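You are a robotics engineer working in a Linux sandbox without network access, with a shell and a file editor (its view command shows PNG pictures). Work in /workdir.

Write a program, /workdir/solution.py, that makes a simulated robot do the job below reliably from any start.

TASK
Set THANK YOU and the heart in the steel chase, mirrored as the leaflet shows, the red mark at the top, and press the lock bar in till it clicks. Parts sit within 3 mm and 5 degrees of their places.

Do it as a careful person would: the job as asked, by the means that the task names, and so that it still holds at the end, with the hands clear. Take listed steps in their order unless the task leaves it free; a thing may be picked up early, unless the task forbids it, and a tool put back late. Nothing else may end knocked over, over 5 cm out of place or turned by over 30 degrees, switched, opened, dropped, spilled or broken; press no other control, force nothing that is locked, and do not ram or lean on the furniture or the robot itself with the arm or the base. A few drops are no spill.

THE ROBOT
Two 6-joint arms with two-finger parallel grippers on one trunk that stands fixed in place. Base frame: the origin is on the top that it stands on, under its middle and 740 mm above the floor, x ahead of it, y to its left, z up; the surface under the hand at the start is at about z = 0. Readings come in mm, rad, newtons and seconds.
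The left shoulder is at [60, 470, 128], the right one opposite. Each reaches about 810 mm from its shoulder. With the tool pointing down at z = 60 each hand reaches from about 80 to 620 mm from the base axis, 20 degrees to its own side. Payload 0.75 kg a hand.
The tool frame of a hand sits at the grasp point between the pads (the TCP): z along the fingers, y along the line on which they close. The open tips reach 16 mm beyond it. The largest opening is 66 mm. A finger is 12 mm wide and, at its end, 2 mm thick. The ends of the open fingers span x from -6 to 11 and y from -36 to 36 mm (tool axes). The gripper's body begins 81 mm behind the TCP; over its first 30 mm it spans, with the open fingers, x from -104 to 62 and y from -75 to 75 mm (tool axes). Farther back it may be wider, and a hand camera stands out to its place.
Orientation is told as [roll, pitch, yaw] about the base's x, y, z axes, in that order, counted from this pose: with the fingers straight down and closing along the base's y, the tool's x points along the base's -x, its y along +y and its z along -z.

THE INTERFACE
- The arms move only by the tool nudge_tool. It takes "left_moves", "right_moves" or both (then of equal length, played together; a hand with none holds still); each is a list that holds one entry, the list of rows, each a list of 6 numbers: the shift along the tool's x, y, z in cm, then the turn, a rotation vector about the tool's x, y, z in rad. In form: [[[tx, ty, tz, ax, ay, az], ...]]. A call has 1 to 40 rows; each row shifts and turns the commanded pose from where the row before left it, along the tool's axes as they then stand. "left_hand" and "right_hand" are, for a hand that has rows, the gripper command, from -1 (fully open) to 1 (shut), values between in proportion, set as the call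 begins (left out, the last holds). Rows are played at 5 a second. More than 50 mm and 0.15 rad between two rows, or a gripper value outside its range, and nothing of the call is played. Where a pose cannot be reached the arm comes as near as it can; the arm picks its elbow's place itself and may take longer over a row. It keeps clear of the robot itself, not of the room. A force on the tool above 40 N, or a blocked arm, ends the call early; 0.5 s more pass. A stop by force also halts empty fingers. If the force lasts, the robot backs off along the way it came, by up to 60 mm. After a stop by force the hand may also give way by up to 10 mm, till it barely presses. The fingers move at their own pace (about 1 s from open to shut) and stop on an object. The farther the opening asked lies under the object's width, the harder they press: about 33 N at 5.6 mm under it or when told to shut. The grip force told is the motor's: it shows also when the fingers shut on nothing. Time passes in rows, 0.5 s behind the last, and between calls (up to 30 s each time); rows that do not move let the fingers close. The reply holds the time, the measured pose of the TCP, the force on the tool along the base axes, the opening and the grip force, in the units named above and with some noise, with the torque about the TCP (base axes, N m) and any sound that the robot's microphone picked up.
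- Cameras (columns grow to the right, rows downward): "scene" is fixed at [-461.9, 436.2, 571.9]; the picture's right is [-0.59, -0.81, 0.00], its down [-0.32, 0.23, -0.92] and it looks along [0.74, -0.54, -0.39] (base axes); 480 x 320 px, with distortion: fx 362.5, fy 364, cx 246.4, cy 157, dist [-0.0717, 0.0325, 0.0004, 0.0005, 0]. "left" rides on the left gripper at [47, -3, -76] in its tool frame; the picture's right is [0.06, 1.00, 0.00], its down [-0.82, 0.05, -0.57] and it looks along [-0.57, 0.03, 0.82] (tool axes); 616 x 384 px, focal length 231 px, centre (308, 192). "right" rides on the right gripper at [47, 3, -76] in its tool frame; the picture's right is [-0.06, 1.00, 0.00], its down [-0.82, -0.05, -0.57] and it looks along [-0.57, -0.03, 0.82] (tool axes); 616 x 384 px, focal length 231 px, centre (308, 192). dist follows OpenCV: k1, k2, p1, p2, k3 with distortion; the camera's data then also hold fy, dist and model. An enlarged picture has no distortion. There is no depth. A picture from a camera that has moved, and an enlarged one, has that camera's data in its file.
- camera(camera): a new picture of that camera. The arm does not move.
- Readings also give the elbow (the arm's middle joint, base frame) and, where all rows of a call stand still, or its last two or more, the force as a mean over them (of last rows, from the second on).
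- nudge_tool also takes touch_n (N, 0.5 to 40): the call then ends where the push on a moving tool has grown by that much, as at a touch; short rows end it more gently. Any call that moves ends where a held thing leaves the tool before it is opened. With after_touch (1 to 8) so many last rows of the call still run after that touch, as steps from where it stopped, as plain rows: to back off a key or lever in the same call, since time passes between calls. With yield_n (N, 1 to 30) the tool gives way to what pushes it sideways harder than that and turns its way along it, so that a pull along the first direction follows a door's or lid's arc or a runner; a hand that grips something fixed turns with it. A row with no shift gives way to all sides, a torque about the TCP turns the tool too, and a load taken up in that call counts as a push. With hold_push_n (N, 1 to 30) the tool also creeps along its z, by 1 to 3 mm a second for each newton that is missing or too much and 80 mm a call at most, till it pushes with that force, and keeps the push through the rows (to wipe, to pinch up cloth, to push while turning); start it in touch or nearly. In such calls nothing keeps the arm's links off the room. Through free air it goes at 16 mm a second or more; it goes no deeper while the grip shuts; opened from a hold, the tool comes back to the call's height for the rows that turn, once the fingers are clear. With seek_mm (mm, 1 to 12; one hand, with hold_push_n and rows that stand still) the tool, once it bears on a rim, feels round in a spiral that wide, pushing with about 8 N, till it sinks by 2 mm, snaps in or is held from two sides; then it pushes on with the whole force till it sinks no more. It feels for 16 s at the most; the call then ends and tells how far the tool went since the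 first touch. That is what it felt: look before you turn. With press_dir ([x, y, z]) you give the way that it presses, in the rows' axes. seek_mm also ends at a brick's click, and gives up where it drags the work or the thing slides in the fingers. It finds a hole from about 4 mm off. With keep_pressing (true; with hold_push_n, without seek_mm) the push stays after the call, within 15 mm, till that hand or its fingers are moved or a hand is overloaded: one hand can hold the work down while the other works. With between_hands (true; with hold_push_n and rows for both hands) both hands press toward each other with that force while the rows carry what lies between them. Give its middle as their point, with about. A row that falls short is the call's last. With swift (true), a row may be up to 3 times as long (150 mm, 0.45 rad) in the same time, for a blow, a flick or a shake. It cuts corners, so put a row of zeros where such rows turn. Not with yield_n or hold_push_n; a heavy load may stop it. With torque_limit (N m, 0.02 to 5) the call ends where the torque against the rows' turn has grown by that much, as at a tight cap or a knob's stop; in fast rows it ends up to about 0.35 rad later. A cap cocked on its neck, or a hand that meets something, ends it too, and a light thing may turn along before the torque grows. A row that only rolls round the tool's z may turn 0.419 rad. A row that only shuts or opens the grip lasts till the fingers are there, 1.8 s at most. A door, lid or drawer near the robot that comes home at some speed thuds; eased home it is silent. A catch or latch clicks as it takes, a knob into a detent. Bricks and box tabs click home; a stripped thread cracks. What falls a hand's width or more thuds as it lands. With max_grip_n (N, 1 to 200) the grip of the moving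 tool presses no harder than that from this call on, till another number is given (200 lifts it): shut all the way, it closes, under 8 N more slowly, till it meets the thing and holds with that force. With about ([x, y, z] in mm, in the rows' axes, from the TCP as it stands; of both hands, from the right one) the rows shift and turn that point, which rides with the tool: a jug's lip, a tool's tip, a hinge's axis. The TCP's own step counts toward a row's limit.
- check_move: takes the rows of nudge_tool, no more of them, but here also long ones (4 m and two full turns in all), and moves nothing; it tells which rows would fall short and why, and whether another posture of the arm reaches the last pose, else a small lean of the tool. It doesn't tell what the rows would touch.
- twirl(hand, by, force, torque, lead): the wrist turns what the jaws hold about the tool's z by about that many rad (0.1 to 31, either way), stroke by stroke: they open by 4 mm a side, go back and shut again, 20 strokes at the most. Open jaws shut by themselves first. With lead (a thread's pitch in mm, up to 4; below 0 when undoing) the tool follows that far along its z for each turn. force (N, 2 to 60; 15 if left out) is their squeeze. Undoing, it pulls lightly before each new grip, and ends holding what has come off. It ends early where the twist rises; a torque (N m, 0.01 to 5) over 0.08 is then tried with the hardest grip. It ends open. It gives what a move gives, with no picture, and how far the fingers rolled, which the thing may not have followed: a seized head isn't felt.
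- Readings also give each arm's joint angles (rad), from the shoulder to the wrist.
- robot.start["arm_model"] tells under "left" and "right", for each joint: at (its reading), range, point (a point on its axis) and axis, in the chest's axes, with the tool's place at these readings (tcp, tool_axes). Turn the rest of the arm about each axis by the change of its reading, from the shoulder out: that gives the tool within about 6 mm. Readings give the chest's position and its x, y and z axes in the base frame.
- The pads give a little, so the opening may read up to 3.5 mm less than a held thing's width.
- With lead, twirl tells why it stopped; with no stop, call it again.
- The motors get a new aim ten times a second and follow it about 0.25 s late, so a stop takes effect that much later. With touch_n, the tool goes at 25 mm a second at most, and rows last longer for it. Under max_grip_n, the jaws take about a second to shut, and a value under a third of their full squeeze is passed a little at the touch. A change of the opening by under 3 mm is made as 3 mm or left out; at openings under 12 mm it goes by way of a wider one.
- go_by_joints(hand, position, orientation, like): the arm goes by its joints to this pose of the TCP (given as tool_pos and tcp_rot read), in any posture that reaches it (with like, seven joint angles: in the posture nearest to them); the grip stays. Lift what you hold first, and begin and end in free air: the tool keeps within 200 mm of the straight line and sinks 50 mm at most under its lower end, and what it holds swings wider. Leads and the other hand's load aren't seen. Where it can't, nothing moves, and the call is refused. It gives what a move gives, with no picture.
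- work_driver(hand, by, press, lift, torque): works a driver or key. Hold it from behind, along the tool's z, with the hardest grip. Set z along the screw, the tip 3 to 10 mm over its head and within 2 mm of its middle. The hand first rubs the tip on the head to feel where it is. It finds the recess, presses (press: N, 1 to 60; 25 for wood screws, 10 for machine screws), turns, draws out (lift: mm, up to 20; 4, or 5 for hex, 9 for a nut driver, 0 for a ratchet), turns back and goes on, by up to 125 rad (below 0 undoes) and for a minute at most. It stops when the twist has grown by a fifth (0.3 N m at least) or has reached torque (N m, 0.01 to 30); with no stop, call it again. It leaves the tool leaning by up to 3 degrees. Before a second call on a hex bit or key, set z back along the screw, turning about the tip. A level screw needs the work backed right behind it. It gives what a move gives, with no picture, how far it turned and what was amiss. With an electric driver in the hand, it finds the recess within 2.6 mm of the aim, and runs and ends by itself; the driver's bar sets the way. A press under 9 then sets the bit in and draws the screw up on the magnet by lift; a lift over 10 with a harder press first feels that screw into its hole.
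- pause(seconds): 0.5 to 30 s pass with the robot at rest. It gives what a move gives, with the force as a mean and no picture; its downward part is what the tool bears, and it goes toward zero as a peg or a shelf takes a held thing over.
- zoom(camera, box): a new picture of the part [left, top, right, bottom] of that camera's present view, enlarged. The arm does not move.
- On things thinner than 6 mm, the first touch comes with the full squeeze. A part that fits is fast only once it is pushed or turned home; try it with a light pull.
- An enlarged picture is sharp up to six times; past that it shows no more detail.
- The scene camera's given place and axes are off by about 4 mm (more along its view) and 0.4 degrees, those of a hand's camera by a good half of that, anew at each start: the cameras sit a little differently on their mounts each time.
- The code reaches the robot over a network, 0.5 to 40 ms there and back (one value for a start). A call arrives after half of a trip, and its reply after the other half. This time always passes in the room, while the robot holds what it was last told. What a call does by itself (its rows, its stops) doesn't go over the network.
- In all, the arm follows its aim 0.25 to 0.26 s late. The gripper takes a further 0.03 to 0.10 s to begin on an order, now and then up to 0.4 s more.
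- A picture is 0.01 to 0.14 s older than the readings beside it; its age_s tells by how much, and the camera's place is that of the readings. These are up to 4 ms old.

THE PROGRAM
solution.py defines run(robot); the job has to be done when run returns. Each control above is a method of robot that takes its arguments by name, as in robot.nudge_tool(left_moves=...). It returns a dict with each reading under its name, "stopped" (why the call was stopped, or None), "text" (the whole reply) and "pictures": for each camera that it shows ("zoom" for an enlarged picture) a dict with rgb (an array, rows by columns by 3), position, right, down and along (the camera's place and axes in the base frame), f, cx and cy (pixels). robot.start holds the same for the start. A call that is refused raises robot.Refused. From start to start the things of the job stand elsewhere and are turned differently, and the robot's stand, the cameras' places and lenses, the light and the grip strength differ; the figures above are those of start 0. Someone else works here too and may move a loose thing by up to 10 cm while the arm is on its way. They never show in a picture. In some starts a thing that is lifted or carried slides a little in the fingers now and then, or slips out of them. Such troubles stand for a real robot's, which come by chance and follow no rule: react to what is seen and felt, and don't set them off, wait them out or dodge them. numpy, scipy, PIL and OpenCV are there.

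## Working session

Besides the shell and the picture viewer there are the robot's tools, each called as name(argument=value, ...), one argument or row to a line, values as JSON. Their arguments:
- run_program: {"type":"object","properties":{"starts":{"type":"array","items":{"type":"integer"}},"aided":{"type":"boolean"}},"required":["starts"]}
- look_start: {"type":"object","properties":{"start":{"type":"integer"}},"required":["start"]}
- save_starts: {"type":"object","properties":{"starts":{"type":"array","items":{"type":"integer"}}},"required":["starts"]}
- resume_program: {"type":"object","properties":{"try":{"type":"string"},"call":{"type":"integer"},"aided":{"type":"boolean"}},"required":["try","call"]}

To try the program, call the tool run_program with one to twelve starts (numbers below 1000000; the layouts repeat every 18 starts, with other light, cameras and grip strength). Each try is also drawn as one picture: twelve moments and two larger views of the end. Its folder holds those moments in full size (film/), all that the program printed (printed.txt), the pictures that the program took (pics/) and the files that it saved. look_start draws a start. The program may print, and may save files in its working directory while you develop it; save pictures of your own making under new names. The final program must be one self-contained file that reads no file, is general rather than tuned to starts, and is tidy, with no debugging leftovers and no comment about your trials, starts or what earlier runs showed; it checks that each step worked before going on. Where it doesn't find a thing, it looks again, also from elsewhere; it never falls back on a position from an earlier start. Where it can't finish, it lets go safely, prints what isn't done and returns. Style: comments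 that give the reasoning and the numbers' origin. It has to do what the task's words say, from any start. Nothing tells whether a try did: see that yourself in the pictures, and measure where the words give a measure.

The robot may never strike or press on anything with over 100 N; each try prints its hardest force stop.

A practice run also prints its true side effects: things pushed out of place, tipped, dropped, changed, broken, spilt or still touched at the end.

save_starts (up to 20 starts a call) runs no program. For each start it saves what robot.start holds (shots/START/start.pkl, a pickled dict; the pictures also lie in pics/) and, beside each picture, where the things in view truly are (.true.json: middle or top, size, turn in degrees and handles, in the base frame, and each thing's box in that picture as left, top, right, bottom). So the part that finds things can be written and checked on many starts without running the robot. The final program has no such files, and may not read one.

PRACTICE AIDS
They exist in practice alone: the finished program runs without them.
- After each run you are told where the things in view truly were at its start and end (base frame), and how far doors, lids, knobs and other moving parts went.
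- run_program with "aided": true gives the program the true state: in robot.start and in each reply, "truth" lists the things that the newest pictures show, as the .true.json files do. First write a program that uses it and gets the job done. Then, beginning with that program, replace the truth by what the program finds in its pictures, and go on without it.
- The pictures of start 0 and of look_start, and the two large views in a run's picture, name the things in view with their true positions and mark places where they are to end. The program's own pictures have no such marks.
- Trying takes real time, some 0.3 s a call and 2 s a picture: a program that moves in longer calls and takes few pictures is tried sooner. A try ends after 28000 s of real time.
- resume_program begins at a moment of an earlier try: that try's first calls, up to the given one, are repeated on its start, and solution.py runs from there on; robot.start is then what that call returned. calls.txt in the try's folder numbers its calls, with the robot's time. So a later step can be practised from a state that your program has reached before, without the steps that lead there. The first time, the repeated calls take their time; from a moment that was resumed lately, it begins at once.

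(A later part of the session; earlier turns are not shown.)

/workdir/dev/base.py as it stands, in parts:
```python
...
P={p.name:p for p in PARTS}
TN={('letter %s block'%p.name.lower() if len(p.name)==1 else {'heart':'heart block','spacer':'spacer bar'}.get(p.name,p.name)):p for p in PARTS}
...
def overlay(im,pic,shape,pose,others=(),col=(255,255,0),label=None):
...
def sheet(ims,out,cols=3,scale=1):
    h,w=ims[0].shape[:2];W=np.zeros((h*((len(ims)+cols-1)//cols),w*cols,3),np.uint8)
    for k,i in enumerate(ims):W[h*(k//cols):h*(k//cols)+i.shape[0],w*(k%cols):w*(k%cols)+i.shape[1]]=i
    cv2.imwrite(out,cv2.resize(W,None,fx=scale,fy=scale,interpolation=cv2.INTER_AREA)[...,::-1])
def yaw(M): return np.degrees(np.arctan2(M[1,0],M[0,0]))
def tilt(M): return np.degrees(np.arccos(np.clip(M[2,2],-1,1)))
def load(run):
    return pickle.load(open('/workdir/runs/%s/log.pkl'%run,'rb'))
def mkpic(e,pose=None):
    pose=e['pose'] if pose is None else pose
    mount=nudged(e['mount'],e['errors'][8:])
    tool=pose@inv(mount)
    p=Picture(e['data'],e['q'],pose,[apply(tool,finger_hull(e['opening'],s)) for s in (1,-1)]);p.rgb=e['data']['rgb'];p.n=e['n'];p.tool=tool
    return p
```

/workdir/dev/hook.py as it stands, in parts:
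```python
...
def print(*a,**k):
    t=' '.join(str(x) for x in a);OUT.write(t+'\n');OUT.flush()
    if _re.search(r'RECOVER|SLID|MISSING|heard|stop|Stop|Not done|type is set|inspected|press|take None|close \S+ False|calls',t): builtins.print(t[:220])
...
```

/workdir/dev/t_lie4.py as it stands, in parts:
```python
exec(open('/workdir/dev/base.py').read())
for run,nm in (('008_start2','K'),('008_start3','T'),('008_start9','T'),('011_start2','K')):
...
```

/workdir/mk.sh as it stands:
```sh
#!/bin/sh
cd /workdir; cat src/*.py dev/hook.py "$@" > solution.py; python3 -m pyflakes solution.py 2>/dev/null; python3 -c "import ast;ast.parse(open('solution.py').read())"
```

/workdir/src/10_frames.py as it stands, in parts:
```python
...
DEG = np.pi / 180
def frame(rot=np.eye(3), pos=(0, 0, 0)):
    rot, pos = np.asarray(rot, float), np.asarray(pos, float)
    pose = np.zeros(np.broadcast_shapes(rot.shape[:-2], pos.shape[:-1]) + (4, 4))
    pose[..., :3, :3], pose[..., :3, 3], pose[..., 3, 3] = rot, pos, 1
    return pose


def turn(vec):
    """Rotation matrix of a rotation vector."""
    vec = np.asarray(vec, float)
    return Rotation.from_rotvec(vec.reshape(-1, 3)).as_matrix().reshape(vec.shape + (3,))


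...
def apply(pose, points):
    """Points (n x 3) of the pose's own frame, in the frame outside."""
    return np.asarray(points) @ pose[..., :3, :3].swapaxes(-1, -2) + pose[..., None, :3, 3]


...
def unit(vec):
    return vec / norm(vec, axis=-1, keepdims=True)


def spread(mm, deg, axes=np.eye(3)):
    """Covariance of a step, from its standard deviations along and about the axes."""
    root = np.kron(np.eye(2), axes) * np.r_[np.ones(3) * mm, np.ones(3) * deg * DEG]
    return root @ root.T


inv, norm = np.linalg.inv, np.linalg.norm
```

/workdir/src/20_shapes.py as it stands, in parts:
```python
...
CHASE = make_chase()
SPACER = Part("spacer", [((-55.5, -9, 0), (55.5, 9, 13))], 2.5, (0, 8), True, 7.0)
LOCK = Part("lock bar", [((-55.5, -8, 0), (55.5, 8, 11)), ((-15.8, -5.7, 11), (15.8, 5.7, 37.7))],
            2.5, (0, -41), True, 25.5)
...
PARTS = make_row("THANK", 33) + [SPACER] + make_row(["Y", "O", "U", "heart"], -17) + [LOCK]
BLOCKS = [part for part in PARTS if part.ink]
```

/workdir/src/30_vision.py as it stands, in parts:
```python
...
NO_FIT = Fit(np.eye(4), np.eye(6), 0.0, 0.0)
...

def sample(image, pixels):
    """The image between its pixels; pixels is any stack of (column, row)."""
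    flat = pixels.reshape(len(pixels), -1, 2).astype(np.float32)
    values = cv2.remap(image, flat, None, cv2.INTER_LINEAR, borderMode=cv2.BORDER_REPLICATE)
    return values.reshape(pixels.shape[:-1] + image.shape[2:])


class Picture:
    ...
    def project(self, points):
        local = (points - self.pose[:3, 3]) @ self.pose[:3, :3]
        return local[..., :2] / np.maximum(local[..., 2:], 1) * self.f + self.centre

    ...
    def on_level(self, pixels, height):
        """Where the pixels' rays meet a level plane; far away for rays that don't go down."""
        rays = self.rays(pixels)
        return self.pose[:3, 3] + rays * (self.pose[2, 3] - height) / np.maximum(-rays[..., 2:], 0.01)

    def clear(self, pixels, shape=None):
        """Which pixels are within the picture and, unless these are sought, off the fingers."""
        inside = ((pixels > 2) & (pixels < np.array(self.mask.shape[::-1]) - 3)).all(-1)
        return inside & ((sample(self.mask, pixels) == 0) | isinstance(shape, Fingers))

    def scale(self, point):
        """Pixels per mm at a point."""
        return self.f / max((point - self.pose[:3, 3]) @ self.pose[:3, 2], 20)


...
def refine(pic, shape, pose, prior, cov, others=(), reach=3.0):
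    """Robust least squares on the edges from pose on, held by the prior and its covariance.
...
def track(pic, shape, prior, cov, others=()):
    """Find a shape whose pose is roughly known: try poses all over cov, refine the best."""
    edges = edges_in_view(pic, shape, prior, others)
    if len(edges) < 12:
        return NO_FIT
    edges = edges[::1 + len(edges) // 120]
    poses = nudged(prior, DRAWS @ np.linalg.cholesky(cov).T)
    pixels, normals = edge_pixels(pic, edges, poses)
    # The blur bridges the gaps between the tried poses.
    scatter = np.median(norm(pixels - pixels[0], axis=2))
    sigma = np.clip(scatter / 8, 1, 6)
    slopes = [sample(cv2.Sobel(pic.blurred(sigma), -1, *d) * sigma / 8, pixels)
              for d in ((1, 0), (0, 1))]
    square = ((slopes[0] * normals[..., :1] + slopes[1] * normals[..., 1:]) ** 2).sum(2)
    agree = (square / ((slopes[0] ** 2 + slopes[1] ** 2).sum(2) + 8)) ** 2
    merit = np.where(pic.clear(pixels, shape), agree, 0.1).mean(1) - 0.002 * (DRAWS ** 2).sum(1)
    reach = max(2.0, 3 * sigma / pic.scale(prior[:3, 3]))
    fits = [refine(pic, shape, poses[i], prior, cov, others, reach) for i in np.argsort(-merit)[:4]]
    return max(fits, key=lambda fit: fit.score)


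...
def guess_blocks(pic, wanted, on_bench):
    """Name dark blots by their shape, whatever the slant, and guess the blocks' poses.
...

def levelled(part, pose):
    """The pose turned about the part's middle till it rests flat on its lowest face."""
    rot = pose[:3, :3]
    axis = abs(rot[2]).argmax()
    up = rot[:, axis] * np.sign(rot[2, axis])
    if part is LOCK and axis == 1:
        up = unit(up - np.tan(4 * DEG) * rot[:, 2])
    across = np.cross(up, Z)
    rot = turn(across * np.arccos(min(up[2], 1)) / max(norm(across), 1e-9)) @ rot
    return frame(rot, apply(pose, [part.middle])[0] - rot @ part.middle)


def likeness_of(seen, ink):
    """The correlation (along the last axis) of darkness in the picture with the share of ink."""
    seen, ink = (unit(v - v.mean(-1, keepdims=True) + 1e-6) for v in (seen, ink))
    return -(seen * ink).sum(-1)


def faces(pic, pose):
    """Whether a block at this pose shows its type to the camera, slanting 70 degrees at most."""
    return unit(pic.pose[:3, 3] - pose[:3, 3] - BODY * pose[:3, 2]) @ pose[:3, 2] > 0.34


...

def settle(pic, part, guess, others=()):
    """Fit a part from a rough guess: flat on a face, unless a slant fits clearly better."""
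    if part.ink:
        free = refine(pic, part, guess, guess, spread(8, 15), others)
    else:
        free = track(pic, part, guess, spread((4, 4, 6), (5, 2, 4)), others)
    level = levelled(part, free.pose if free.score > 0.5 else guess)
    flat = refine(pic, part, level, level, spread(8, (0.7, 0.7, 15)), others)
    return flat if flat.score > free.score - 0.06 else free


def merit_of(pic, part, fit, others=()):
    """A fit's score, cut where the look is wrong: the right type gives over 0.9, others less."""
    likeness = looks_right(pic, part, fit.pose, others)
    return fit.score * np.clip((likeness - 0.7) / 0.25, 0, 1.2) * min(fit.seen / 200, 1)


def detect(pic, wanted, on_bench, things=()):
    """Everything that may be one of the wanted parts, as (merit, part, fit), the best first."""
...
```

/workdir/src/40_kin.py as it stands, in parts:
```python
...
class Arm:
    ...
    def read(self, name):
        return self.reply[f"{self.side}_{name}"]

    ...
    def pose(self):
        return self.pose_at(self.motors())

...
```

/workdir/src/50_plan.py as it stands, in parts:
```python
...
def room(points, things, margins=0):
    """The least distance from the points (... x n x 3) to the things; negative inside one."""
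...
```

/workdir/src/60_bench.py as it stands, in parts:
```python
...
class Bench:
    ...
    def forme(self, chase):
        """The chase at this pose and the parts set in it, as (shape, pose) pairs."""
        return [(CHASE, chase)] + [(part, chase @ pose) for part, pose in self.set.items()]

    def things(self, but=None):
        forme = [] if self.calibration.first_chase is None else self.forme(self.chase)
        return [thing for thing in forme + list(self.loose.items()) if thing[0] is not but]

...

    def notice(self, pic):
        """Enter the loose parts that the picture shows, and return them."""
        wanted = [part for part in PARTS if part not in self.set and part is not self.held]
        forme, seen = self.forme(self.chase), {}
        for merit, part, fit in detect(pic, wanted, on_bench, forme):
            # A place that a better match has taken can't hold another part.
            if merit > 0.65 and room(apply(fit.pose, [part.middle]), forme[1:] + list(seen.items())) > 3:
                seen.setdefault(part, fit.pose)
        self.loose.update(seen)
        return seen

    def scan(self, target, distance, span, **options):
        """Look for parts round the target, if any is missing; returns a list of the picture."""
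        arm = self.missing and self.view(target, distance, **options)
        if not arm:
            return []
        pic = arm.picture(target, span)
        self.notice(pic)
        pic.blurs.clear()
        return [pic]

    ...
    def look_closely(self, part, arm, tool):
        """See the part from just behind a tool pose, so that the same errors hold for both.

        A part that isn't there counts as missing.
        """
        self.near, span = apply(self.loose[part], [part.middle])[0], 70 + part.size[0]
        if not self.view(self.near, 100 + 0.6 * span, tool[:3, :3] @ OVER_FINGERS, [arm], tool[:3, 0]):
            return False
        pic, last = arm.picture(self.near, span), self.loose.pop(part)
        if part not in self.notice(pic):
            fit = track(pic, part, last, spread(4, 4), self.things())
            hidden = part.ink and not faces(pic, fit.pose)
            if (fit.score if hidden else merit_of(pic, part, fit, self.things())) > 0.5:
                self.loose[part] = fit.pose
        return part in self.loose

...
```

```bash
cd /workdir; ls runs/012_start3; cut -c1-230 runs/012_start3/trace.txt | sed -n '7,200p' | grep -v -e ' cal ' | tail -60
```

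```text
calls.txt
film
film.png
log.pkl
pics
printed.txt
solution.py
trace.txt
#248 check 6 spacer 1.03 [-0.1  0.7 -0.3  0.   0.3 -0.1] 
#248 plan Y 1.0 left final tip [ 0.   0.  15.8] lean 15.0 cl [0.0, 1.0, 0.0]
#251 close Y True [284.2 229.   19.9] y89.7 t0.3 TRUE [284.0, 232.0, 21.0] y91 t0
#259 take ('Y', 'tip [-0.4 -0.4 13.9] lean 7.4 cl [-0.0, 1.0, 0.0]') 30.9 last fit 0.99 [ 0.5  0.1 -0.5 -0.1 -0.3  0. ]
#261 held 0.90/214 tip [-1.   0.4 13.7] lean 7.5 cl [-0.0, 1.0, -0.01] moved [-0.7 -0.6  0.2  0.  -0.6  0. ] 
#265 release Y miss [-2.   1.3  2.2  0.6  0.4  0.1] F [-0.1, -2.2, 4.1]
#269 check 7 Y 1.11 [1.2 0.7 0. ] 
#269 plan O 0.2 left final tip [ 0.   0.  15.2] lean 7.5 cl [0.0, 1.0, 0.0]
#271 close O True [190.4  84.3  19.6] y-9.1 t0.2 TRUE [191.0, 88.0, 21.0] y172 t0
#279 take ('O', 'tip [ 1.2 -0.1 14.8] lean 8.0 cl [0.0, 1.0, -0.0]') 30.9 last fit 0.98 [ 0.8  0.7 -0.1 -0.2 -0.4 -0.2]
#281 held 0.95/270 tip [ 1.9  0.3 14.4] lean 7.8 cl [0.0, 1.0, -0.01] moved [-0.4  0.7  0.4 -0.3 -0.3  0.1] 
#286 release O miss [-2.3  1.7  2.8  0.9  0.5  0.1] F [-0.9, 1.9, 6.6]
#290 check 8 O 1.10 [ 0.6  0.5 -0.2] 
#290 plan U 0.6 left stage [306.2 196.4   8.5] y89.0 t0.0 tip [ 0.   0.  15.8] lean 15.0 cl [1.0, 0.0, 0.0]
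#292 close U True [102.1  11.2   9.7] y92.8 t4.6 TRUE [103.0, 14.0, 12.0] y93 t0
#300 take ('U', 'tip [-0.  -0.4 16. ] lean 22.6 cl [1.0, 0.0, 0.0]') 19.3 last fit 0.98 [ 0.4 -0.1 -0.7  0.1  0.3 -0.3]
#302 held 0.95/178 tip [ 0.5 -1.3 14.3] lean 22.5 cl [1.0, 0.0, -0.01] moved [-1.  -0.4  1.7  0.5  0.   0.1] 
#303 release U miss [-1.   0.2  0.2 -0.1 -0.2  0.1] F [-2.6, 2.6, 2.7]
#305 plan U 0.1 left final tip [ 0.   0.  14.5] lean 0.0 cl [0.0, 1.0, 0.0]
#307 close U True [303.4 196.1  18.7] y88.8 t0.5 TRUE [304.0, 199.0, 21.0] y90 t0
#315 take ('U', 'tip [-0.7 -0.5 15.4] lean 0.1 cl [-0.0, 1.0, -0.0]') 30.9 last fit 0.97 [ 0.1  0.   0.6  0.3 -0.3 -0.1]
#317 held 0.91/262 tip [-1.1  0.3 15.1] lean 0.3 cl [0.0, 1.0, -0.0] moved [-0.7 -0.4  0.3  0.2 -0.1  0.2] 
#321 release U miss [-2.2  1.3  0.4  0.5  0.6 -0. ] F [0.0, -3.1, 3.6]
#325 check 9 U 0.97 [0.9 0.8 0.1] 
#325 plan heart 0.6 right final tip [ 0.   0.  15.2] lean 7.5 cl [-0.0, -1.0, -0.0]
#328 close heart True [ 112.9 -228.5   10.6] y158.0 t0.1 TRUE [118.0, -229.0, 12.0] y159 t0
#336 take ('heart', 'tip [ 0.8 -0.7 15. ] lean 7.3 cl [0.01, -1.0, -0.0]') 30.9 last fit 0.87 [ 0.2  0.2 -0.1 -0.3  0.1  0.2]
#340 held 0.79/276 tip [-0.2  0.2 14.2] lean 7.0 cl [0.01, -1.0, -0.0] moved [-1.  -1.   0.8  0.3  0.   0.1] 
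#347 release heart miss [-2.2  1.1  1.4 -0.   0.4 -0.2] F [-3.5, -7.5, 1.3]
#351 check 10 heart 0.98 [ 0.2  0.5 -0.1] 
#351 plan lock bar 9.0 right stage [ 238.9 -202.4   17.3] y65.2 t94.0 tip [ 0.   1.9 23.8] lean 105.0 cl [1.0, 0.0, 0.0]
#353 close lock bar True [ 491.  -168.6   17.2] y126.5 t93.6 TRUE [496.0, -161.0, 16.0] y127 t94
#353 plan lock bar 8.9 right stage [ 238.9 -202.4   17.3] y65.5 t94.0 tip [ 0.   1.9 23.8] lean 105.0 cl [1.0, 0.0, 0.0]
#361 take ('lock bar', 'tip [ 0.   1.5 23.2] lean 105.1 cl [1.0, -0.0, 0.0]') 31.3 last fit 0.76 [-0.2 -0.2  0.7 -0.3 -0.4 -0.1]
#361 plan lock bar 8.8 right stage [ 238.9 -202.4   17.3] y65.4 t94.0 tip [ 0.   1.5 23.2] lean 105.1 cl [1.0, -0.0, 0.0]
#363 held 0.93/412 tip [-0.4  1.4 23.1] lean 106.9 cl [1.0, -0.01, 0.0] moved [ 0.3  0.3  0.8  0.9  1.6 -0. ] 
#365 release lock bar miss [-0.6  1.2  0.3  0.1 -0.3  0.1] F [-2.3, 1.8, 6.1]
#367 plan lock bar 4.8 right stage [ 238.9 -202.4    9.7] y-91.0 t8.0 tip [ 0.   1.6 25.6] lean 52.5 cl [-1.0, -0.0, -0.0]
#370 close lock bar True [ 249.6 -201.2   11.8] y57.0 t96.8 TRUE [261.0, -206.0, 16.0] y66 t94
#370 plan lock bar 6.2 right stage [ 360.1 -138.     9.7] y-121.0 t8.0 tip [ 0.   1.8 25.1] lean 67.5 cl [1.0, 0.0, 0.0]
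#372 take None 46.0 last fit 0.24 [ 5.8 -4.1 -0.3  0.1  0.3  1.9]
#372 plan lock bar 6.5 right stage [ 298.9 -203.5    9.7] y89.0 t8.0 tip [ 0.   1.7 25.4] lean 60.0 cl [-1.0, -0.0, -0.0]
#374 close lock bar True [ 250.1 -201.9   12.2] y56.8 t96.8 TRUE [261.0, -206.0, 16.0] y66 t94
#385 take ('lock bar', 'tip [-3.1  3.8 24.9] lean 59.9 cl [-1.0, 0.01, 0.0]') 31.9 last fit 0.62 [ 0.2 -0.7  1.  -0.8 -0.2  0.6]
#385 plan lock bar 3.7 right stage [ 298.9 -203.5    9.8] y88.9 t8.0 tip [-3.1  3.8 24.9] lean 59.9 cl [-1.0, 0.01, 0.0]
#388 held 0.73/235 tip [-1.2  1.1 24.8] lean 59.8 cl [-1.0, -0.02, 0.05] moved [-2.5 -0.6  0.5  2.7 -0.3 -2.3] 
#389 release lock bar miss [-0.8  0.6  0.3 -0.3  0.4  0.3] F [0.1, 1.3, 1.1]
#391 plan lock bar 0.0 right final tip [ 0.   0.  25.5] lean 0.0 cl [0.0, 1.0, 0.0]
#393 close lock bar True [ 293.4 -205.7   27.6] y-94.9 t0.4 TRUE [300.0, -202.0, 28.0] y86 t0
#401 take ('lock bar', 'tip [-0.6 -0.2 24.8] lean 0.1 cl [0.0, 1.0, 0.0]') 11.1 last fit 0.81 [-0.5 -0.7  0.2 -1.2  0.  -0.3]
#403 held 0.92/267 tip [-1.6 -0.4 23.1] lean 1.6 cl [-0.0, 1.0, -0.02] moved [-0.5  0.3  1.7 -1.4  1.  -0.3] 
#413 release lock bar miss [-2.9  1.4  2.6  0.4  0.4  0.2] F [-1.8, -0.9, 6.1]
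#417 check 11 T 1.01 [ 1.1  0.8 -0.3] | H 0.90 [ 0.9  0.8 -0.1] | A 0.91 [0.7 0.8 0.4] | N 0.92 [ 0.6  0.9 -0. ] | K 0.96 [0.1 0.9 0.1] | spacer 0.91 [ 0.5  0.7  0.2  0.  -0.  -0. ] | Y 1.13 [ 1.1  0.6 -0.2] | O 0.97 [ 1.   0.6 -0
#421 press {'hold_push_n': 12} [240.8  -3.4  72.1] [-0.1, 0.9, 12.9] None False
#422 press {'hold_push_n': 20} [241.   -2.9  72. ] [-2.2, -3.6, 22.7] None False
   [423 nudge_tool] ['heard: snap']
#423 press {'hold_push_n': 30} [240.7  -2.7  70.9] [-4.5, -9.5, 32.3] None True
#426 check 11 T 0.94 [ 1.   0.4 -0.2] | H 0.90 [ 0.9  0.4 -0.1] | A 0.98 [0.6 0.5 0.2] | N 0.90 [0.5 0.5 0. ] | K 0.92 [-0.   0.5  0.2] | spacer 0.88 [ 0.3  0.3  0.1  0.  -0.  -0. ] | Y 1.13 [ 1.   0.2 -0. ] | O 1.06 [ 0.9  0.3 -0
The type is set and the lock bar has clicked.
{'calls': 427, 'pics': 100}
```

View /workdir/runs/012_start3/film.png

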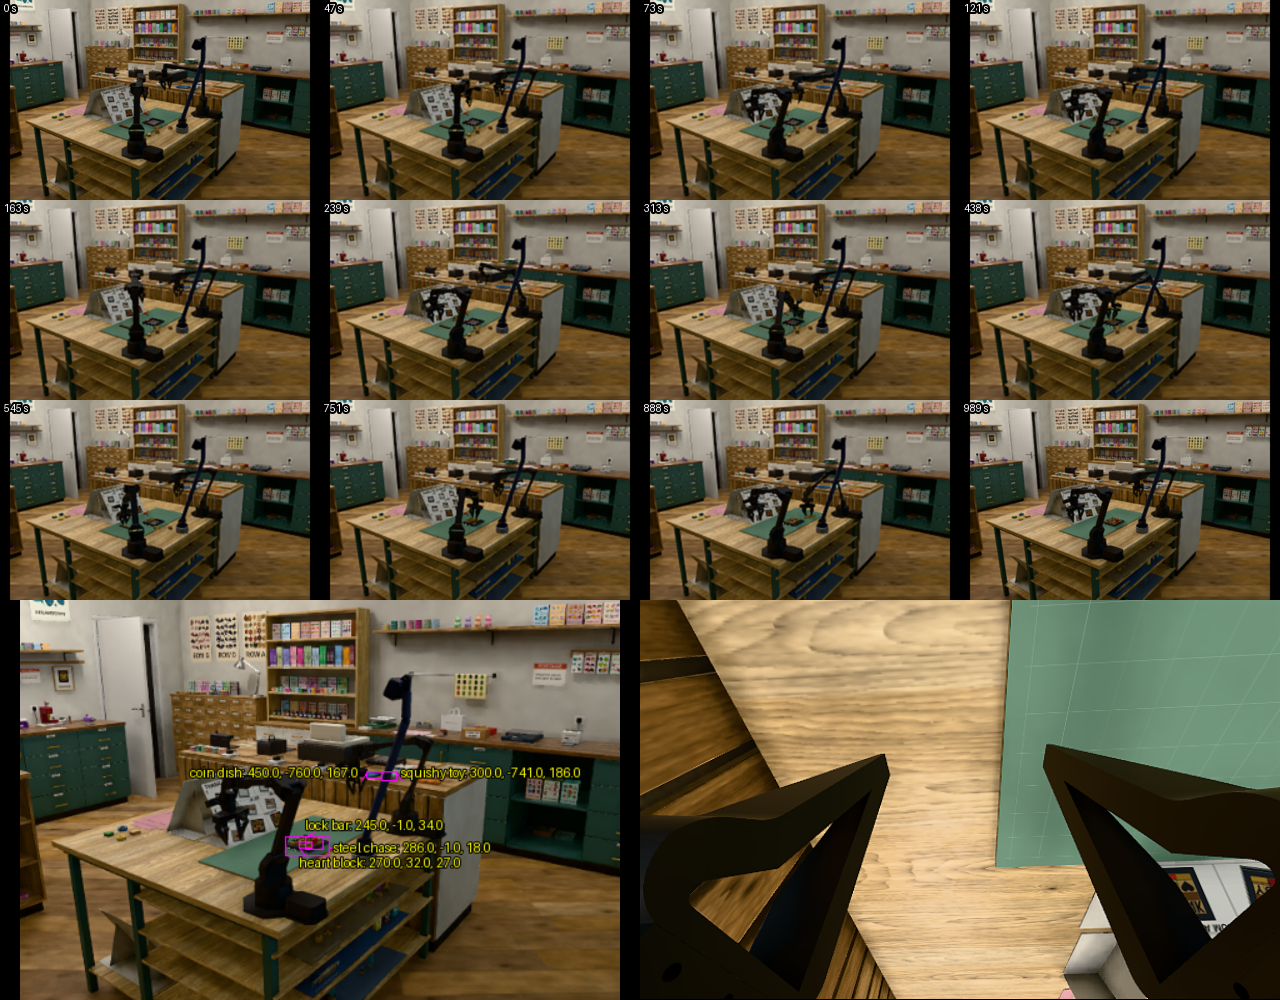

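```bash
cd /workdir; cat > dev/t_a.py <<'E'
exec(open('/workdir/dev/base.py').read())
L=load('012_start3');pics={e['n']:e for e in L if e['kind']=='pic'}
ims=[]
for n in pics:
    if not 350<n<395: continue
    F=[f for f in L if f['kind']=='fit' and f['n']==n and f['name']=='lock bar']
    p=mkpic(pics[n]);im=p.rgb.copy()
    D=detect(p,[LOCK],on_bench)
    print(n,[('%.2f'%f['score'],'y%.0f t%.0f'%(yaw(f['pose']),tilt(f['pose'])),'prior y%.0f'%yaw(f['prior'])) for f in F],[('%.2f'%m,'y%.0f t%.0f'%(yaw(f.pose),tilt(f.pose))) for m,_,f in D])
    if F: overlay(im,p,LOCK,F[-1]['pose'])
    cv2.putText(im,str(n),(5,375),0,0.7,(255,255,255),2);ims.append(im)
sheet(ims[1:9],'pics/a.png',2,0.9)
E
python3 dev/t_a.py
```

```text
351 [] [('0.37', 'y76 t94')]
353 [('0.21', 'y139 t1', 'prior y144'), ('0.77', 'y127 t93', 'prior y128')] [('0.92', 'y127 t94'), ('0.25', 'y139 t1')]
355 [('0.76', 'y126 t93', 'prior y127')] [('0.98', 'y127 t94'), ('0.22', 'y-72 t0')]
363 [('0.93', 'y65 t96', 'prior y66')] [('0.45', 'y65 t94'), ('0.00', 'y-114 t1')]
370 [('0.55', 'y57 t97', 'prior y52')] [('0.66', 'y57 t97')]
372 [('0.24', 'y59 t97', 'prior y57')] [('1.14', 'y65 t95')]
374 [('0.55', 'y57 t97', 'prior y52')] [('0.66', 'y57 t97')]
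376 [('0.62', 'y57 t96', 'prior y57')] [('0.87', 'y63 t96')]
388 [('0.73', 'y87 t8', 'prior y89')] [('0.00', 'y74 t92')]
393 [('0.85', 'y-95 t2', 'prior y-92'), ('0.20', 'y-75 t94', 'prior y-68')] [('1.00', 'y-95 t0'), ('0.00', 'y-67 t94')]
```

View /workdir/pics/a.png

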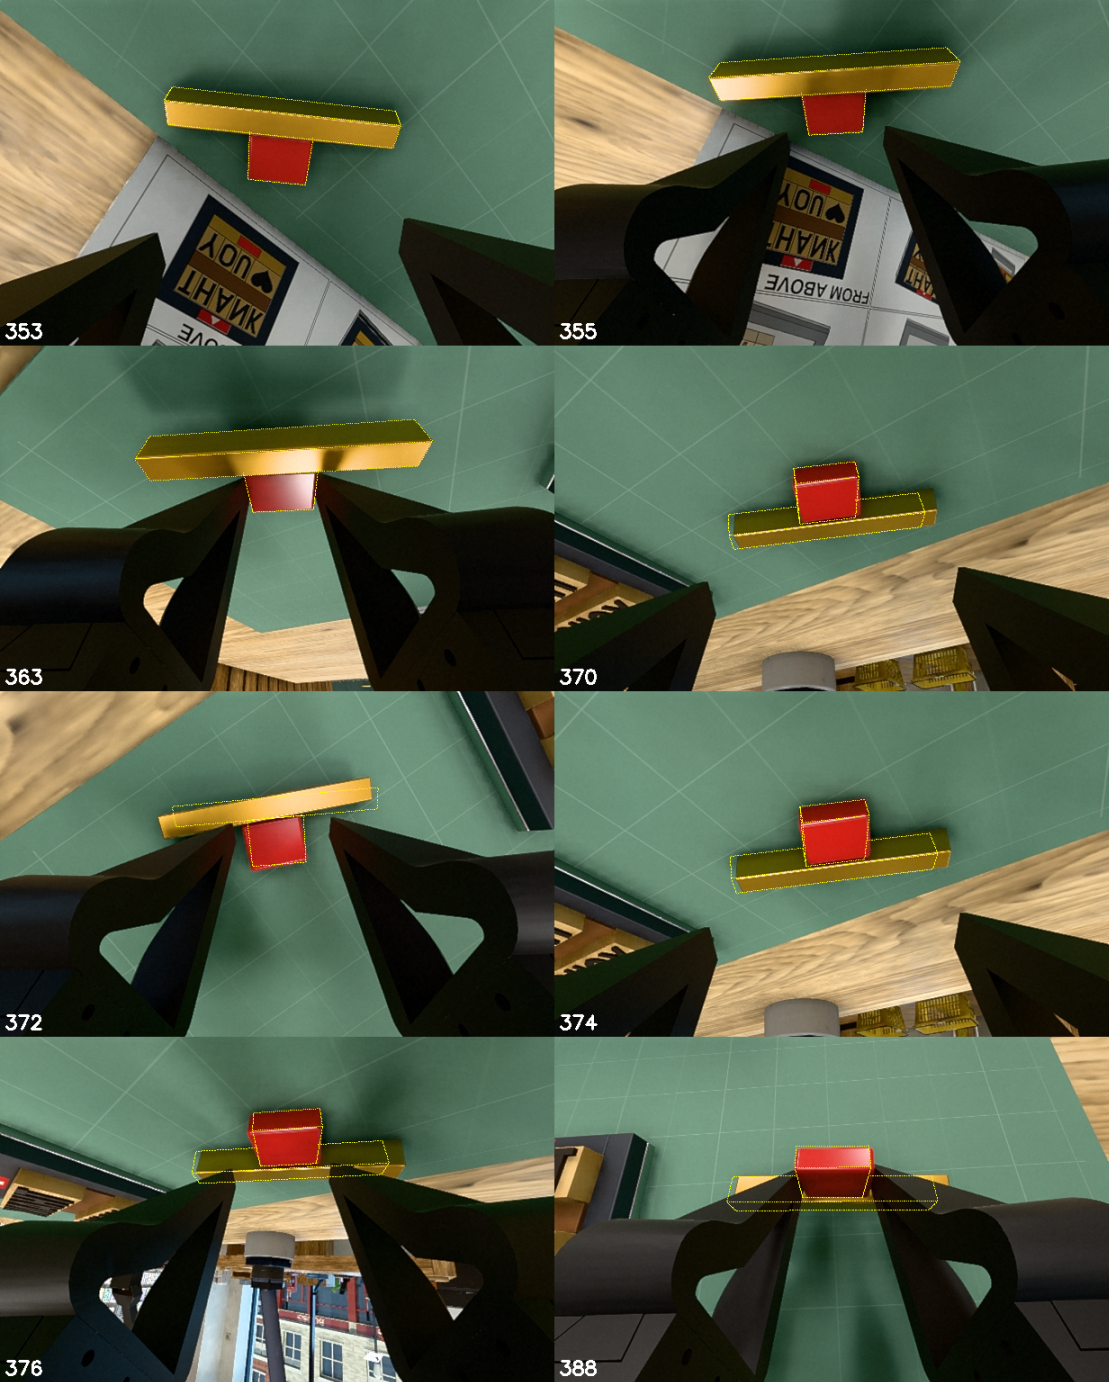

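```bash
cd /workdir; cat > dev/t_eval.py <<'E'
# detector against truth on logged pictures: t_eval.py bars|blocks run...
exec(open('/workdir/dev/base.py').read())
which={'bars':[SPACER,LOCK],'blocks':BLOCKS}[sys.argv[1]]
good=bad=miss=0;t0=time.time();np_=0
for run in sys.argv[2:]:
    L=load(run);ch=[e for e in L if e['kind']=='fit' and e['name']=='chase' and e['score']>0.8][-1]['pose']
    for e in L:
        if e['kind']!='pic' or e['n']<30 or e['opening']<60: continue
        p=mkpic(e);T={TN[k]:v for k,v in e['truth'].items() if k in TN}
        inch=lambda v:abs(v['centre'][0]-ch[0,3])<60 and abs(v['centre'][1]-ch[1,3])<60
        if sum(inch(v) for v in T.values()) and norm(p.on_level(p.centre,20)[:2]-ch[:2,3])<40: continue
        want=[q for q in which if not(q in T and inch(T[q]))]
        seen={};np_+=1
        for m,part,f in detect(p,want,on_bench,[(CHASE,ch)]):
            if m>0.65 and room(apply(f.pose,[part.middle]),[(a,b[1].pose) for a,b in seen.items()])>3: seen.setdefault(part,(m,f))
        for part in want:
            v=T.get(part)
            if part in seen:
                m,f=seen[part];c=apply(f.pose,[part.middle])[0]
                if v is None: print('??',run,e['n'],part.name,c);continue
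                per=180 if len(part.places)>1 else 360
                dy=(yaw(f.pose)-v['yaw']+per/2)%per-per/2;dt=tilt(f.pose)-v['tilt']
                if v['tilt']>80 and part.ink: dy=0
                if norm((c-v['centre']))>16 or abs(dy)>4 or abs(dt)>7: bad+=1;print('BAD',run,e['n'],part.name,'m%.2f s%.2f'%(m,f.score),c-v['centre'],'dy %.0f dt %.0f'%(dy,dt),'dist %.0f'%norm(c-p.pose[:3,3]))
                else: good+=1
            elif v:
                pts=np.array(v['centre'])+(part.size[0]/2+8)*np.array([[1,0,0],[-1,0,0],[0,1,0],[0,-1,0],[0,0,0]])
                if p.clear(p.project(pts)).all() and ((pts-p.pose[:3,3])@p.pose[:3,2]>0).all() and norm(pts[-1]-p.pose[:3,3])<400 and not(part.ink and v['tilt']>80):
                    miss+=1;print('miss',run,e['n'],part.name,'slant %.0f'%np.degrees(np.arccos(-unit(pts[-1]-p.pose[:3,3])[2])))
print('good',good,'bad',bad,'miss',miss,'%.2f s/pic'%((time.time()-t0)/np_))
E
python3 dev/t_eval.py bars 012_start2 012_start3 011_start1 011_start4 009_start0 > /tmp/a.txt & python3 dev/t_eval.py blocks 012_start2 012_start3 011_start1 011_start4 009_start0; wait; cat /tmp/a.txt
```

```text
BAD 012_start2 33 U m0.76 s0.70 [-2.23  0.36 -4.5 ] dy -1 dt 16 dist 356
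miss 012_start2 52 A slant 22
BAD 012_start2 57 O m1.11 s0.98 [ 3.5   0.61 -6.91] dy -1 dt 14 dist 341
BAD 012_start2 60 A m1.06 s0.94 [-0.81 -3.84 -6.97] dy -1 dt 12 dist 335
BAD 012_start2 75 T m0.68 s0.64 [-4.85  2.14  2.85] dy 1 dt 23 dist 319
miss 012_start2 99 T slant 25
miss 012_start2 253 Y slant 13
BAD 012_start3 47 U m0.83 s0.79 [5.16 3.93 2.73] dy 2 dt 14 dist 319
BAD 012_start3 54 Y m0.75 s0.66 [ 4.84 -3.15  3.18] dy -3 dt 13 dist 318
BAD 012_start3 87 A m0.74 s0.66 [-2.67  4.56  5.6 ] dy 9 dt 39 dist 310
BAD 011_start1 61 U m0.98 s0.90 [ 7.04  0.07 -7.53] dy -1 dt 11 dist 337
miss 011_start1 200 Y slant 22
miss 011_start4 31 H slant 56
BAD 011_start4 35 H m0.67 s0.82 [  6.19 -18.77   1.92] dy -2 dt 76 dist 397
BAD 011_start4 47 A m0.77 s0.71 [ 3.81 -0.79  1.43] dy -1 dt 15 dist 317
BAD 011_start4 61 T m0.73 s0.65 [ 7.62 -1.3   4.48] dy 1 dt 14 dist 315
BAD 011_start4 64 H m0.86 s0.83 [ 0.55 -4.41  0.45] dy -1 dt 11 dist 320
BAD 009_start0 39 K m0.69 s0.69 [ 7.51 -9.14  4.74] dy 32 dt 73 dist 342
BAD 009_start0 57 K m0.95 s0.88 [-0.6   3.55 -3.83] dy 2 dt 11 dist 333
good 152 bad 14 miss 5 0.30 s/pic
BAD 012_start3 370 lock bar m0.66 s0.55 [-11.38   4.77  -4.22] dy -9 dt 3 dist 219
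BAD 012_start3 374 lock bar m0.66 s0.55 [-10.9    4.13  -3.84] dy -9 dt 3 dist 209
BAD 011_start1 55 lock bar m0.80 s0.67 [  7.19   3.46 -15.47] dy -0 dt -0 dist 369
miss 009_start0 349 lock bar slant 48
good 49 bad 3 miss 1 0.08 s/pic
```

```bash
cd /workdir; cat > dev/t_a.py <<'E'
exec(open('/workdir/dev/base.py').read())
ims=[]
for run,n,nm in (('012_start2',52,'A'),('012_start2',99,'T'),('012_start2',253,'Y'),('011_start1',200,'Y'),('009_start0',39,'K'),('012_start2',57,'O')):
    e=[e for e in load(run) if e['kind']=='pic' and e['n']==n][0];p=mkpic(e);im=p.rgb.copy();part=P[nm]
    v=[v for k,v in e['truth'].items() if TN.get(k) is part][0];c=np.array(v['centre'])
    print(run,n,nm,v['yaw'],'usual',np.median(p.light[p.mask==0]),[('%.2f'%l,'y%.0f t%.0f d%.0f'%(yaw(g),tilt(g),norm(apply(g,[part.middle])[0]-c))) for l,_,g in guess_blocks(p,[part],on_bench)])
    D=detect(p,[part],on_bench)
    print('   ',[('%.2f %.2f'%(m,f.score),'y%.0f t%.0f'%(yaw(f.pose),tilt(f.pose))) for m,_,f in D])
    if D: overlay(im,p,part,D[0][2].pose)
    px=p.project(c[None])[0];r=int(45*p.scale(c));ims.append(cv2.resize(cv2.getRectSubPix(im,(2*r,2*r),tuple(px)),(400,400),interpolation=cv2.INTER_CUBIC))
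sheet(ims,'pics/a.png',3)
E
python3 dev/t_a.py
```

```text
012_start2 52 A 135.0 usual 83.37193 [('0.59', 'y131 t44 d11'), ('0.59', 'y128 t88 d14'), ('0.59', 'y132 t43 d11'), ('0.59', 'y129 t87 d14'), ('0.73', 'y-179 t85 d174'), ('0.73', 'y176 t57 d153'), ('0.73', 'y52 t82 d153'), ('0.73', 'y55 t70 d155'), ('0.57', 'y132 t43 d11'), ('0.57', 'y129 t87 d14'), ('0.58', 'y34 t47 d157'), ('0.58', 'y3 t69 d178'), ('0.65', 'y-106 t103 d79'), ('0.65', 'y-105 t54 d56'), ('0.57', 'y132 t42 d11'), ('0.57', 'y129 t86 d14'), ('0.58', 'y11 t68 d179'), ('0.58', 'y32 t40 d160'), ('0.56', 'y132 t42 d11'), ('0.56', 'y129 t86 d14')]
    [('0.00 0.34', 'y-177 t87'), ('0.00 0.24', 'y177 t90'), ('0.00 0.31', 'y55 t90'), ('0.00 0.28', 'y59 t70'), ('0.00 0.45', 'y-109 t101'), ('0.00 0.38', 'y-106 t53')]
012_start2 99 T -3.0 usual 84.41507 [('0.86', 'y-14 t55 d12'), ('0.86', 'y-11 t32 d5'), ('0.61', 'y19 t48 d52'), ('0.61', 'y-3 t82 d74'), ('0.88', 'y-13 t16 d5'), ('0.88', 'y-26 t62 d11'), ('0.60', 'y31 t37 d54'), ('0.60', 'y8 t74 d73'), ('0.64', 'y98 t95 d7'), ('0.64', 'y121 t57 d31'), ('0.89', 'y-13 t17 d5'), ('0.89', 'y-25 t61 d11'), ('0.60', 'y30 t37 d53'), ('0.60', 'y8 t74 d73'), ('0.89', 'y-24 t60 d11'), ('0.89', 'y-13 t17 d5'), ('0.60', 'y30 t37 d53'), ('0.60', 'y8 t75 d73'), ('0.90', 'y-23 t60 d11'), ('0.90', 'y-13 t18 d5')]
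    [('0.27 0.31', 'y-12 t56'), ('0.26 0.31', 'y-10 t30'), ('0.25 0.27', 'y-19 t55'), ('0.09 0.51', 'y-4 t0'), ('0.00 0.16', 'y90 t90'), ('0.00 0.29', 'y119 t61')]
012_start2 253 Y 54.0 usual 92.457344 [('0.97', 'y48 t19 d7'), ('0.97', 'y48 t36 d4'), ('0.96', 'y48 t19 d7'), ('0.96', 'y48 t35 d4'), ('0.96', 'y48 t19 d7'), ('0.96', 'y48 t35 d4'), ('0.95', 'y48 t19 d7'), ('0.95', 'y48 t35 d4'), ('0.95', 'y48 t18 d7'), ('0.95', 'y48 t34 d4')]
    [('0.43 0.42', 'y49 t19'), ('0.37 0.35', 'y48 t37')]
011_start1 200 Y 46.0 usual 52.722477 [('0.91', 'y38 t14 d3'), ('0.91', 'y27 t60 d13'), ('0.92', 'y38 t15 d3'), ('0.92', 'y28 t59 d12'), ('0.92', 'y38 t15 d3'), ('0.92', 'y29 t58 d12'), ('0.91', 'y38 t15 d3'), ('0.91', 'y29 t58 d12'), ('0.91', 'y38 t15 d4'), ('0.91', 'y29 t58 d12'), ('0.90', 'y38 t15 d3'), ('0.90', 'y29 t58 d12')]
    [('0.50 0.49', 'y41 t11'), ('0.33 0.35', 'y32 t59')]
009_start0 39 K -9.0 usual 80.218185 [('0.76', 'y7 t32 d9'), ('0.76', 'y26 t75 d13'), ('0.56', 'y-34 t57 d28'), ('0.56', 'y39 t79 d4'), ('0.74', 'y7 t32 d9'), ('0.74', 'y26 t75 d13'), ('0.73', 'y6 t30 d9'), ('0.73', 'y25 t73 d13'), ('0.73', 'y6 t29 d9'), ('0.73', 'y24 t72 d12')]
    [('0.69 0.69', 'y23 t73'), ('0.52 0.58', 'y0 t21'), ('0.00 0.37', 'y-8 t90'), ('0.00 0.47', 'y41 t79')]
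012_start2 57 O -150.0 usual 88.65756 [('0.98', 'y-149 t9 d4'), ('0.98', 'y-151 t25 d4'), ('0.98', 'y29 t24 d3'), ('0.98', 'y31 t10 d4'), ('0.98', 'y-149 t9 d4'), ('0.98', 'y-151 t25 d3'), ('0.98', 'y-149 t10 d3'), ('0.98', 'y-151 t23 d3')]
    [('1.11 0.98', 'y29 t14'), ('1.05 0.92', 'y-151 t0'), ('0.93 0.90', 'y-153 t20'), ('0.82 0.79', 'y27 t22')]
```

View /workdir/pics/a.png

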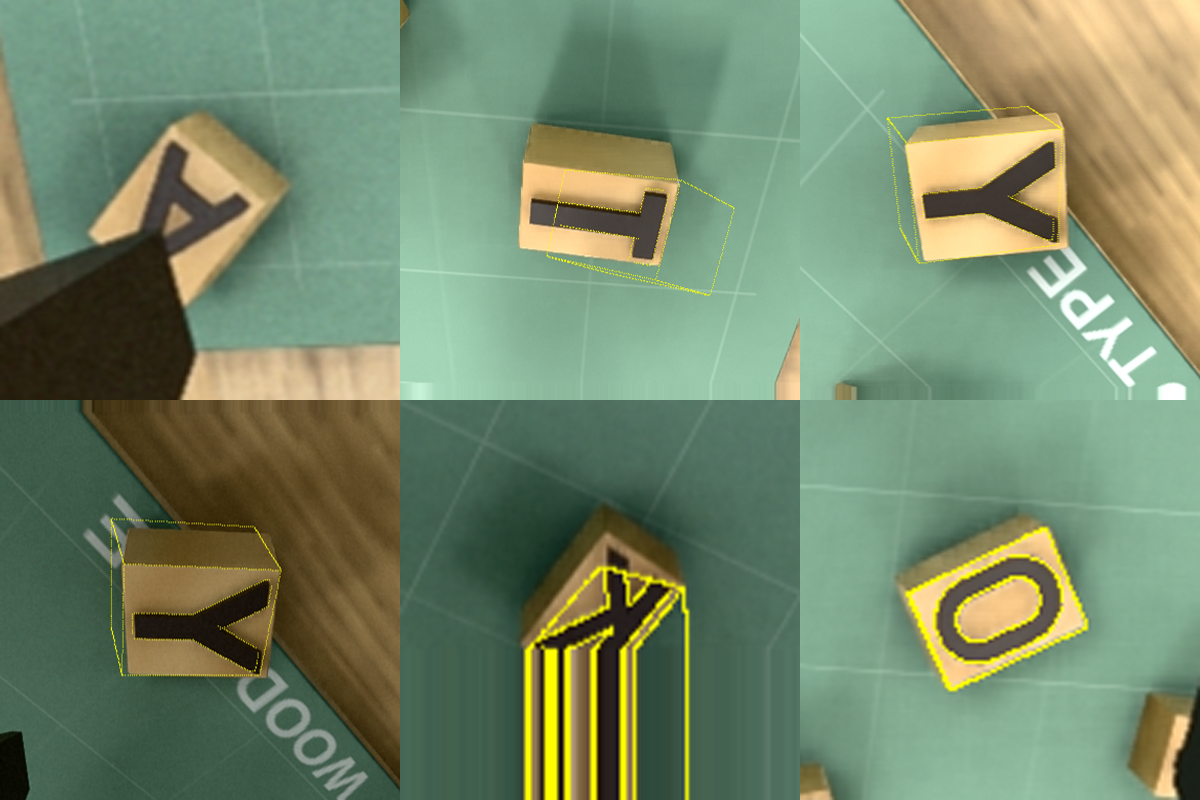

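```bash
cd /workdir; python3 - <<'E'
def sub(s,a,b,new):
    i=s.index(a);j=s.index(b,i) if b else len(s)
    return s[:i]+new+s[j:]
def rep(s,a,b):
    assert s.count(a)==1,(a,s.count(a));return s.replace(a,b)
p='src/30_vision.py';s=open(p).read()
s=sub(s,"def levelled","def likeness_of",'''def levelled(part, pose, pivot=None):
    """The pose turned about a point of the part (its middle) till it rests on its lowest face."""
    rot, pivot = pose[:3, :3], part.middle if pivot is None else pivot
    axis = abs(rot[2]).argmax()
    up = rot[:, axis] * np.sign(rot[2, axis])
    if part is LOCK and axis == 1:
        up = unit(up - np.tan(4 * DEG) * rot[:, 2])
    across = np.cross(up, Z)
    rot = turn(across * np.arccos(min(up[2], 1)) / max(norm(across), 1e-9)) @ rot
    return frame(rot, apply(pose, [pivot])[0] - rot @ pivot)


''')
s=sub(s,"def settle","def merit_of",'''def settle(pic, part, guess, others=()):
    """Fit a part from a rough guess: flat on a face, unless a slant fits clearly better."""
    def fitted(start, cov):
        fit = refine(pic, part, start, start, cov, others)
        if 0.3 < fit.score < 0.8 or not part.ink:       # it may have stuck halfway
            fit = best_of(fit, track(pic, part, fit.pose, np.minimum(cov, spread(4, 6)), others))
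        return fit

    if not part.ink:
        guess = track(pic, part, guess, spread((4, 4, 6), (3, 3, 7)), others).pose
    free = fitted(guess, spread(8, 15))
    level = levelled(part, free.pose if free.score > 0.6 else guess, part.size[2] * Z)
    flat = fitted(level, spread(8, (0.7, 0.7, 15)))
    return flat if flat.score > free.score - 0.08 else free


''')
s=rep(s,'''    return max(fits, key=lambda fit: fit.score)
''','''    return best_of(*fits)
''')
s=rep(s,'''def sample(image, pixels):''','''def best_of(*fits):
    return max(fits, key=lambda fit: fit.score)


def sample(image, pixels):''')
open(p,'w').write(s)
p='src/60_bench.py';s=open(p).read()
s=sub(s,"        if part not in self.notice(pic):","        return part in self.loose",'''        fits = [track(pic, part, last, spread(4, 4), self.things()), self.notice(pic).get(part, NO_FIT)]
        merits = [fit.score if part.ink and not faces(pic, fit.pose) else merit_of(pic, part, fit, self.things(part))
                  for fit in fits]
        if max(merits) > 0.55:
            self.loose[part] = fits[np.argmax(merits)].pose
''')
s=sub(s,"    def notice(self","    def scan",'''    def notice(self, pic):
        """Enter the loose parts that the picture shows, and return their fits."""
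        wanted = [part for part in PARTS if part not in self.set and part is not self.held]
        taken, seen = self.forme(self.chase), {}
        for merit, part, fit in detect(pic, wanted, on_bench, taken):
            # A place that a better match has taken can't hold another part.
            if merit > 0.65 and part not in seen and room(apply(fit.pose, [part.middle]), taken[1:]) > 3:
                seen[part], self.loose[part] = fit, fit.pose
                taken.append((part, fit.pose))
        return seen

''')
open(p,'w').write(s)
E
python3 dev/t_eval.py bars 012_start2 012_start3 011_start1 011_start4 009_start0 > /tmp/a.txt & python3 dev/t_eval.py blocks 012_start2 012_start3 011_start1 011_start4 009_start0; wait; cat /tmp/a.txt
```

```text
miss 012_start2 52 A slant 22
miss 011_start4 31 H slant 56
good 178 bad 0 miss 2 0.98 s/pic
BAD 012_start3 31 spacer m1.14 s0.95 [11.65  7.05 -9.93] dy -1 dt 0 dist 371
BAD 011_start1 55 lock bar m0.79 s0.66 [  7.28   3.54 -15.79] dy -0 dt -1 dist 370
BAD 011_start4 58 lock bar m1.01 s0.84 [-7.65 -4.17 11.62] dy 1 dt -12 dist 354
good 50 bad 3 miss 0 0.16 s/pic
```

```bash
cd /workdir; sed -n 415,426p runs/012_start3/calls.txt; cat > solution.py <<'E'
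def run(robot):
    def show(t,r):
        for h in ('left','right'):
            if r[h+'_gripper_width']<30: print(t,h,r[h+'_tool_pos'],r[h+'_wrist_force'],r['stopped'],[l for l in r['text'].split('\n') if not l.startswith(('left_','right_','chest'))]);return h
    h=show('start',robot.start)
    for n in (12,30):
        show(n,robot.nudge_tool(**{h+'_moves':[[[0]*6]*15]},hold_push_n=n))
    show('rest',robot.nudge_tool(**{h+'_moves':[[[0]*6]*3]}))
    for k in range(12):
        r=robot.nudge_tool(**{h+'_moves':[[[0,0,0.1,0,0,0]]*3+[[0]*6]*2]});show('+%d'%(3*k+3),r)
        if r['stopped']: break
E
```

```text
415 952.9 s nudge_tool
416 957.0 s nudge_tool
417 957.0 s zoom
418 962.1 s nudge_tool
419 963.2 s nudge_tool
420 964.7 s nudge_tool
421 968.2 s nudge_tool
422 971.8 s nudge_tool
423 975.3 s nudge_tool
424 976.2 s go_by_joints
425 980.1 s nudge_tool
426 980.2 s zoom
```

resume_program(
  try="012_start3",
  call=420,
)

```text
start 3: the program ran to its end; ended at 977 s after 6 calls; force stops 1, the hardest at 44 N; side effects: ty lock is still touched; picture: runs/013_start3/film.png
truly, at the start (base frame, mm): letter t block middle [154.0, 220.0, 10.0], turned 45.0 degrees; letter h block middle [493.0, -2.0, 21.0], turned -174.0 degrees; letter a block middle [185.0, -332.0, 21.0], turned 88.0 degrees; letter n block middle [455.0, 55.0, 21.0], turned 156.0 degrees; letter k block middle [137.0, 142.0, 12.0], turned 120.0 degrees; letter y block middle [284.0, 232.0, 21.0], turned 91.0 degrees; letter o block middle [191.0, 88.0, 21.0], turned 172.0 degrees; letter u block middle [103.0, 14.0, 12.0], turned 93.0 degrees; spacer bar middle [414.0, 215.0, 16.0], turned -179.0 degrees; lock bar middle [495.0, -161.0, 16.0], turned 127.0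 degrees; steel chase middle [285.0, 0.0, 18.0], turned -90.0 degrees; wood type board middle [360.0, 0.0, 5.0], turned -90.0 degrees; wood type leaflet middle [637.0, 0.0, 133.0], turned -90.0 degrees
truly, at the end (base frame, mm): letter h block middle [320.0, -27.0, 27.0], turned -90.0 degrees; letter n block middle [320.0, 21.0, 27.0], turned 90.0 degrees; letter y block middle [270.0, -45.0, 27.0], turned -90.0 degrees; letter o block middle [270.0, -21.0, 27.0], turned 90.0 degrees; letter u block middle [270.0, 1.0, 27.0], turned -90.0 degrees; heart block middle [270.0, 33.0, 27.0], turned -90.0 degrees; spacer bar middle [295.0, -1.0, 22.0], turned 90.0 degrees; lock bar middle [245.0, -1.0, 34.0], turned -90.0 degrees; steel chase middle [287.0, -1.0, 18.0], turned -90.0 degrees; wood type board middle [360.0, 0.0, 5.0], turned -90.0 degrees; stamp carousel board middle [150.0, 0.0, -239.0], turned -90.0 degrees; green peg stamp middle [50.0, -140.0, -211.0], turned -90.0 degrees; wood type leaflet middle [637.0, 0.0, 133.0], turned -90.0 degrees; purple peg stamp middle [50.0, -215.0, -211.0], turned -90.0 degrees; brass knob middle [40.0, 250.0, -223.0], turned -90.0 degrees; orange peg stamp middle [50.0, -290.0, -211.0], turned -90.0 degrees
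start right [236.7, 11.3, 69.1] [0.8, 1.9, 2.3] None ['clock: 964.7', "right joints allow a turn about the tool's z of: [4.887, -1.047]"]
12 right [236.6, 12.2, 67.8] [-1.0, 1.6, 14.0] None ['clock: 968.2', "right joints allow a turn about the tool's z of: [4.887, -1.047]"]
30 right [236.4, 12.9, 66.8] [-5.5, -10.3, 31.6] None ['clock: 971.8', "right joints allow a turn about the tool's z of: [4.887, -1.047]", 'heard: snap']
rest right [236.5, 12.9, 66.9] [-5.0, -11.1, 31.6] None ['clock: 972.9', "right joints allow a turn about the tool's z of: [4.887, -1.047]"]
+3 right [236.5, 13.2, 66.9] [-5.3, -9.1, 34.9] None ['clock: 974.4', "right joints allow a turn about the tool's z of: [4.887, -1.047]"]
+6 right [236.6, 13.4, 67.0] [-6.9, -14.7, 36.2] None ['clock: 975.9', "right joints allow a turn about the tool's z of: [4.887, -1.047]"]
+9 right [236.5, 13.0, 67.1] [-0.8, 0.3, 0.8] stopped in row 3 (right hand): the force on the tool passed its limit at 44 N (the readings are from after the stop); the commanded pose is now the measured one ['clock: 976.9', "right joints allow a turn about the tool's z of: [4.887, -1.047]", 'stops so far: 1, the hardest at 44 N', 'stopped in row 3 (right hand): the force on the tool passed its limit at 44 N (the readings are from after the stop); the commanded pose is now the measured one']
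```

```bash
cd /workdir; ./mk.sh
```

```text
(no output)
```

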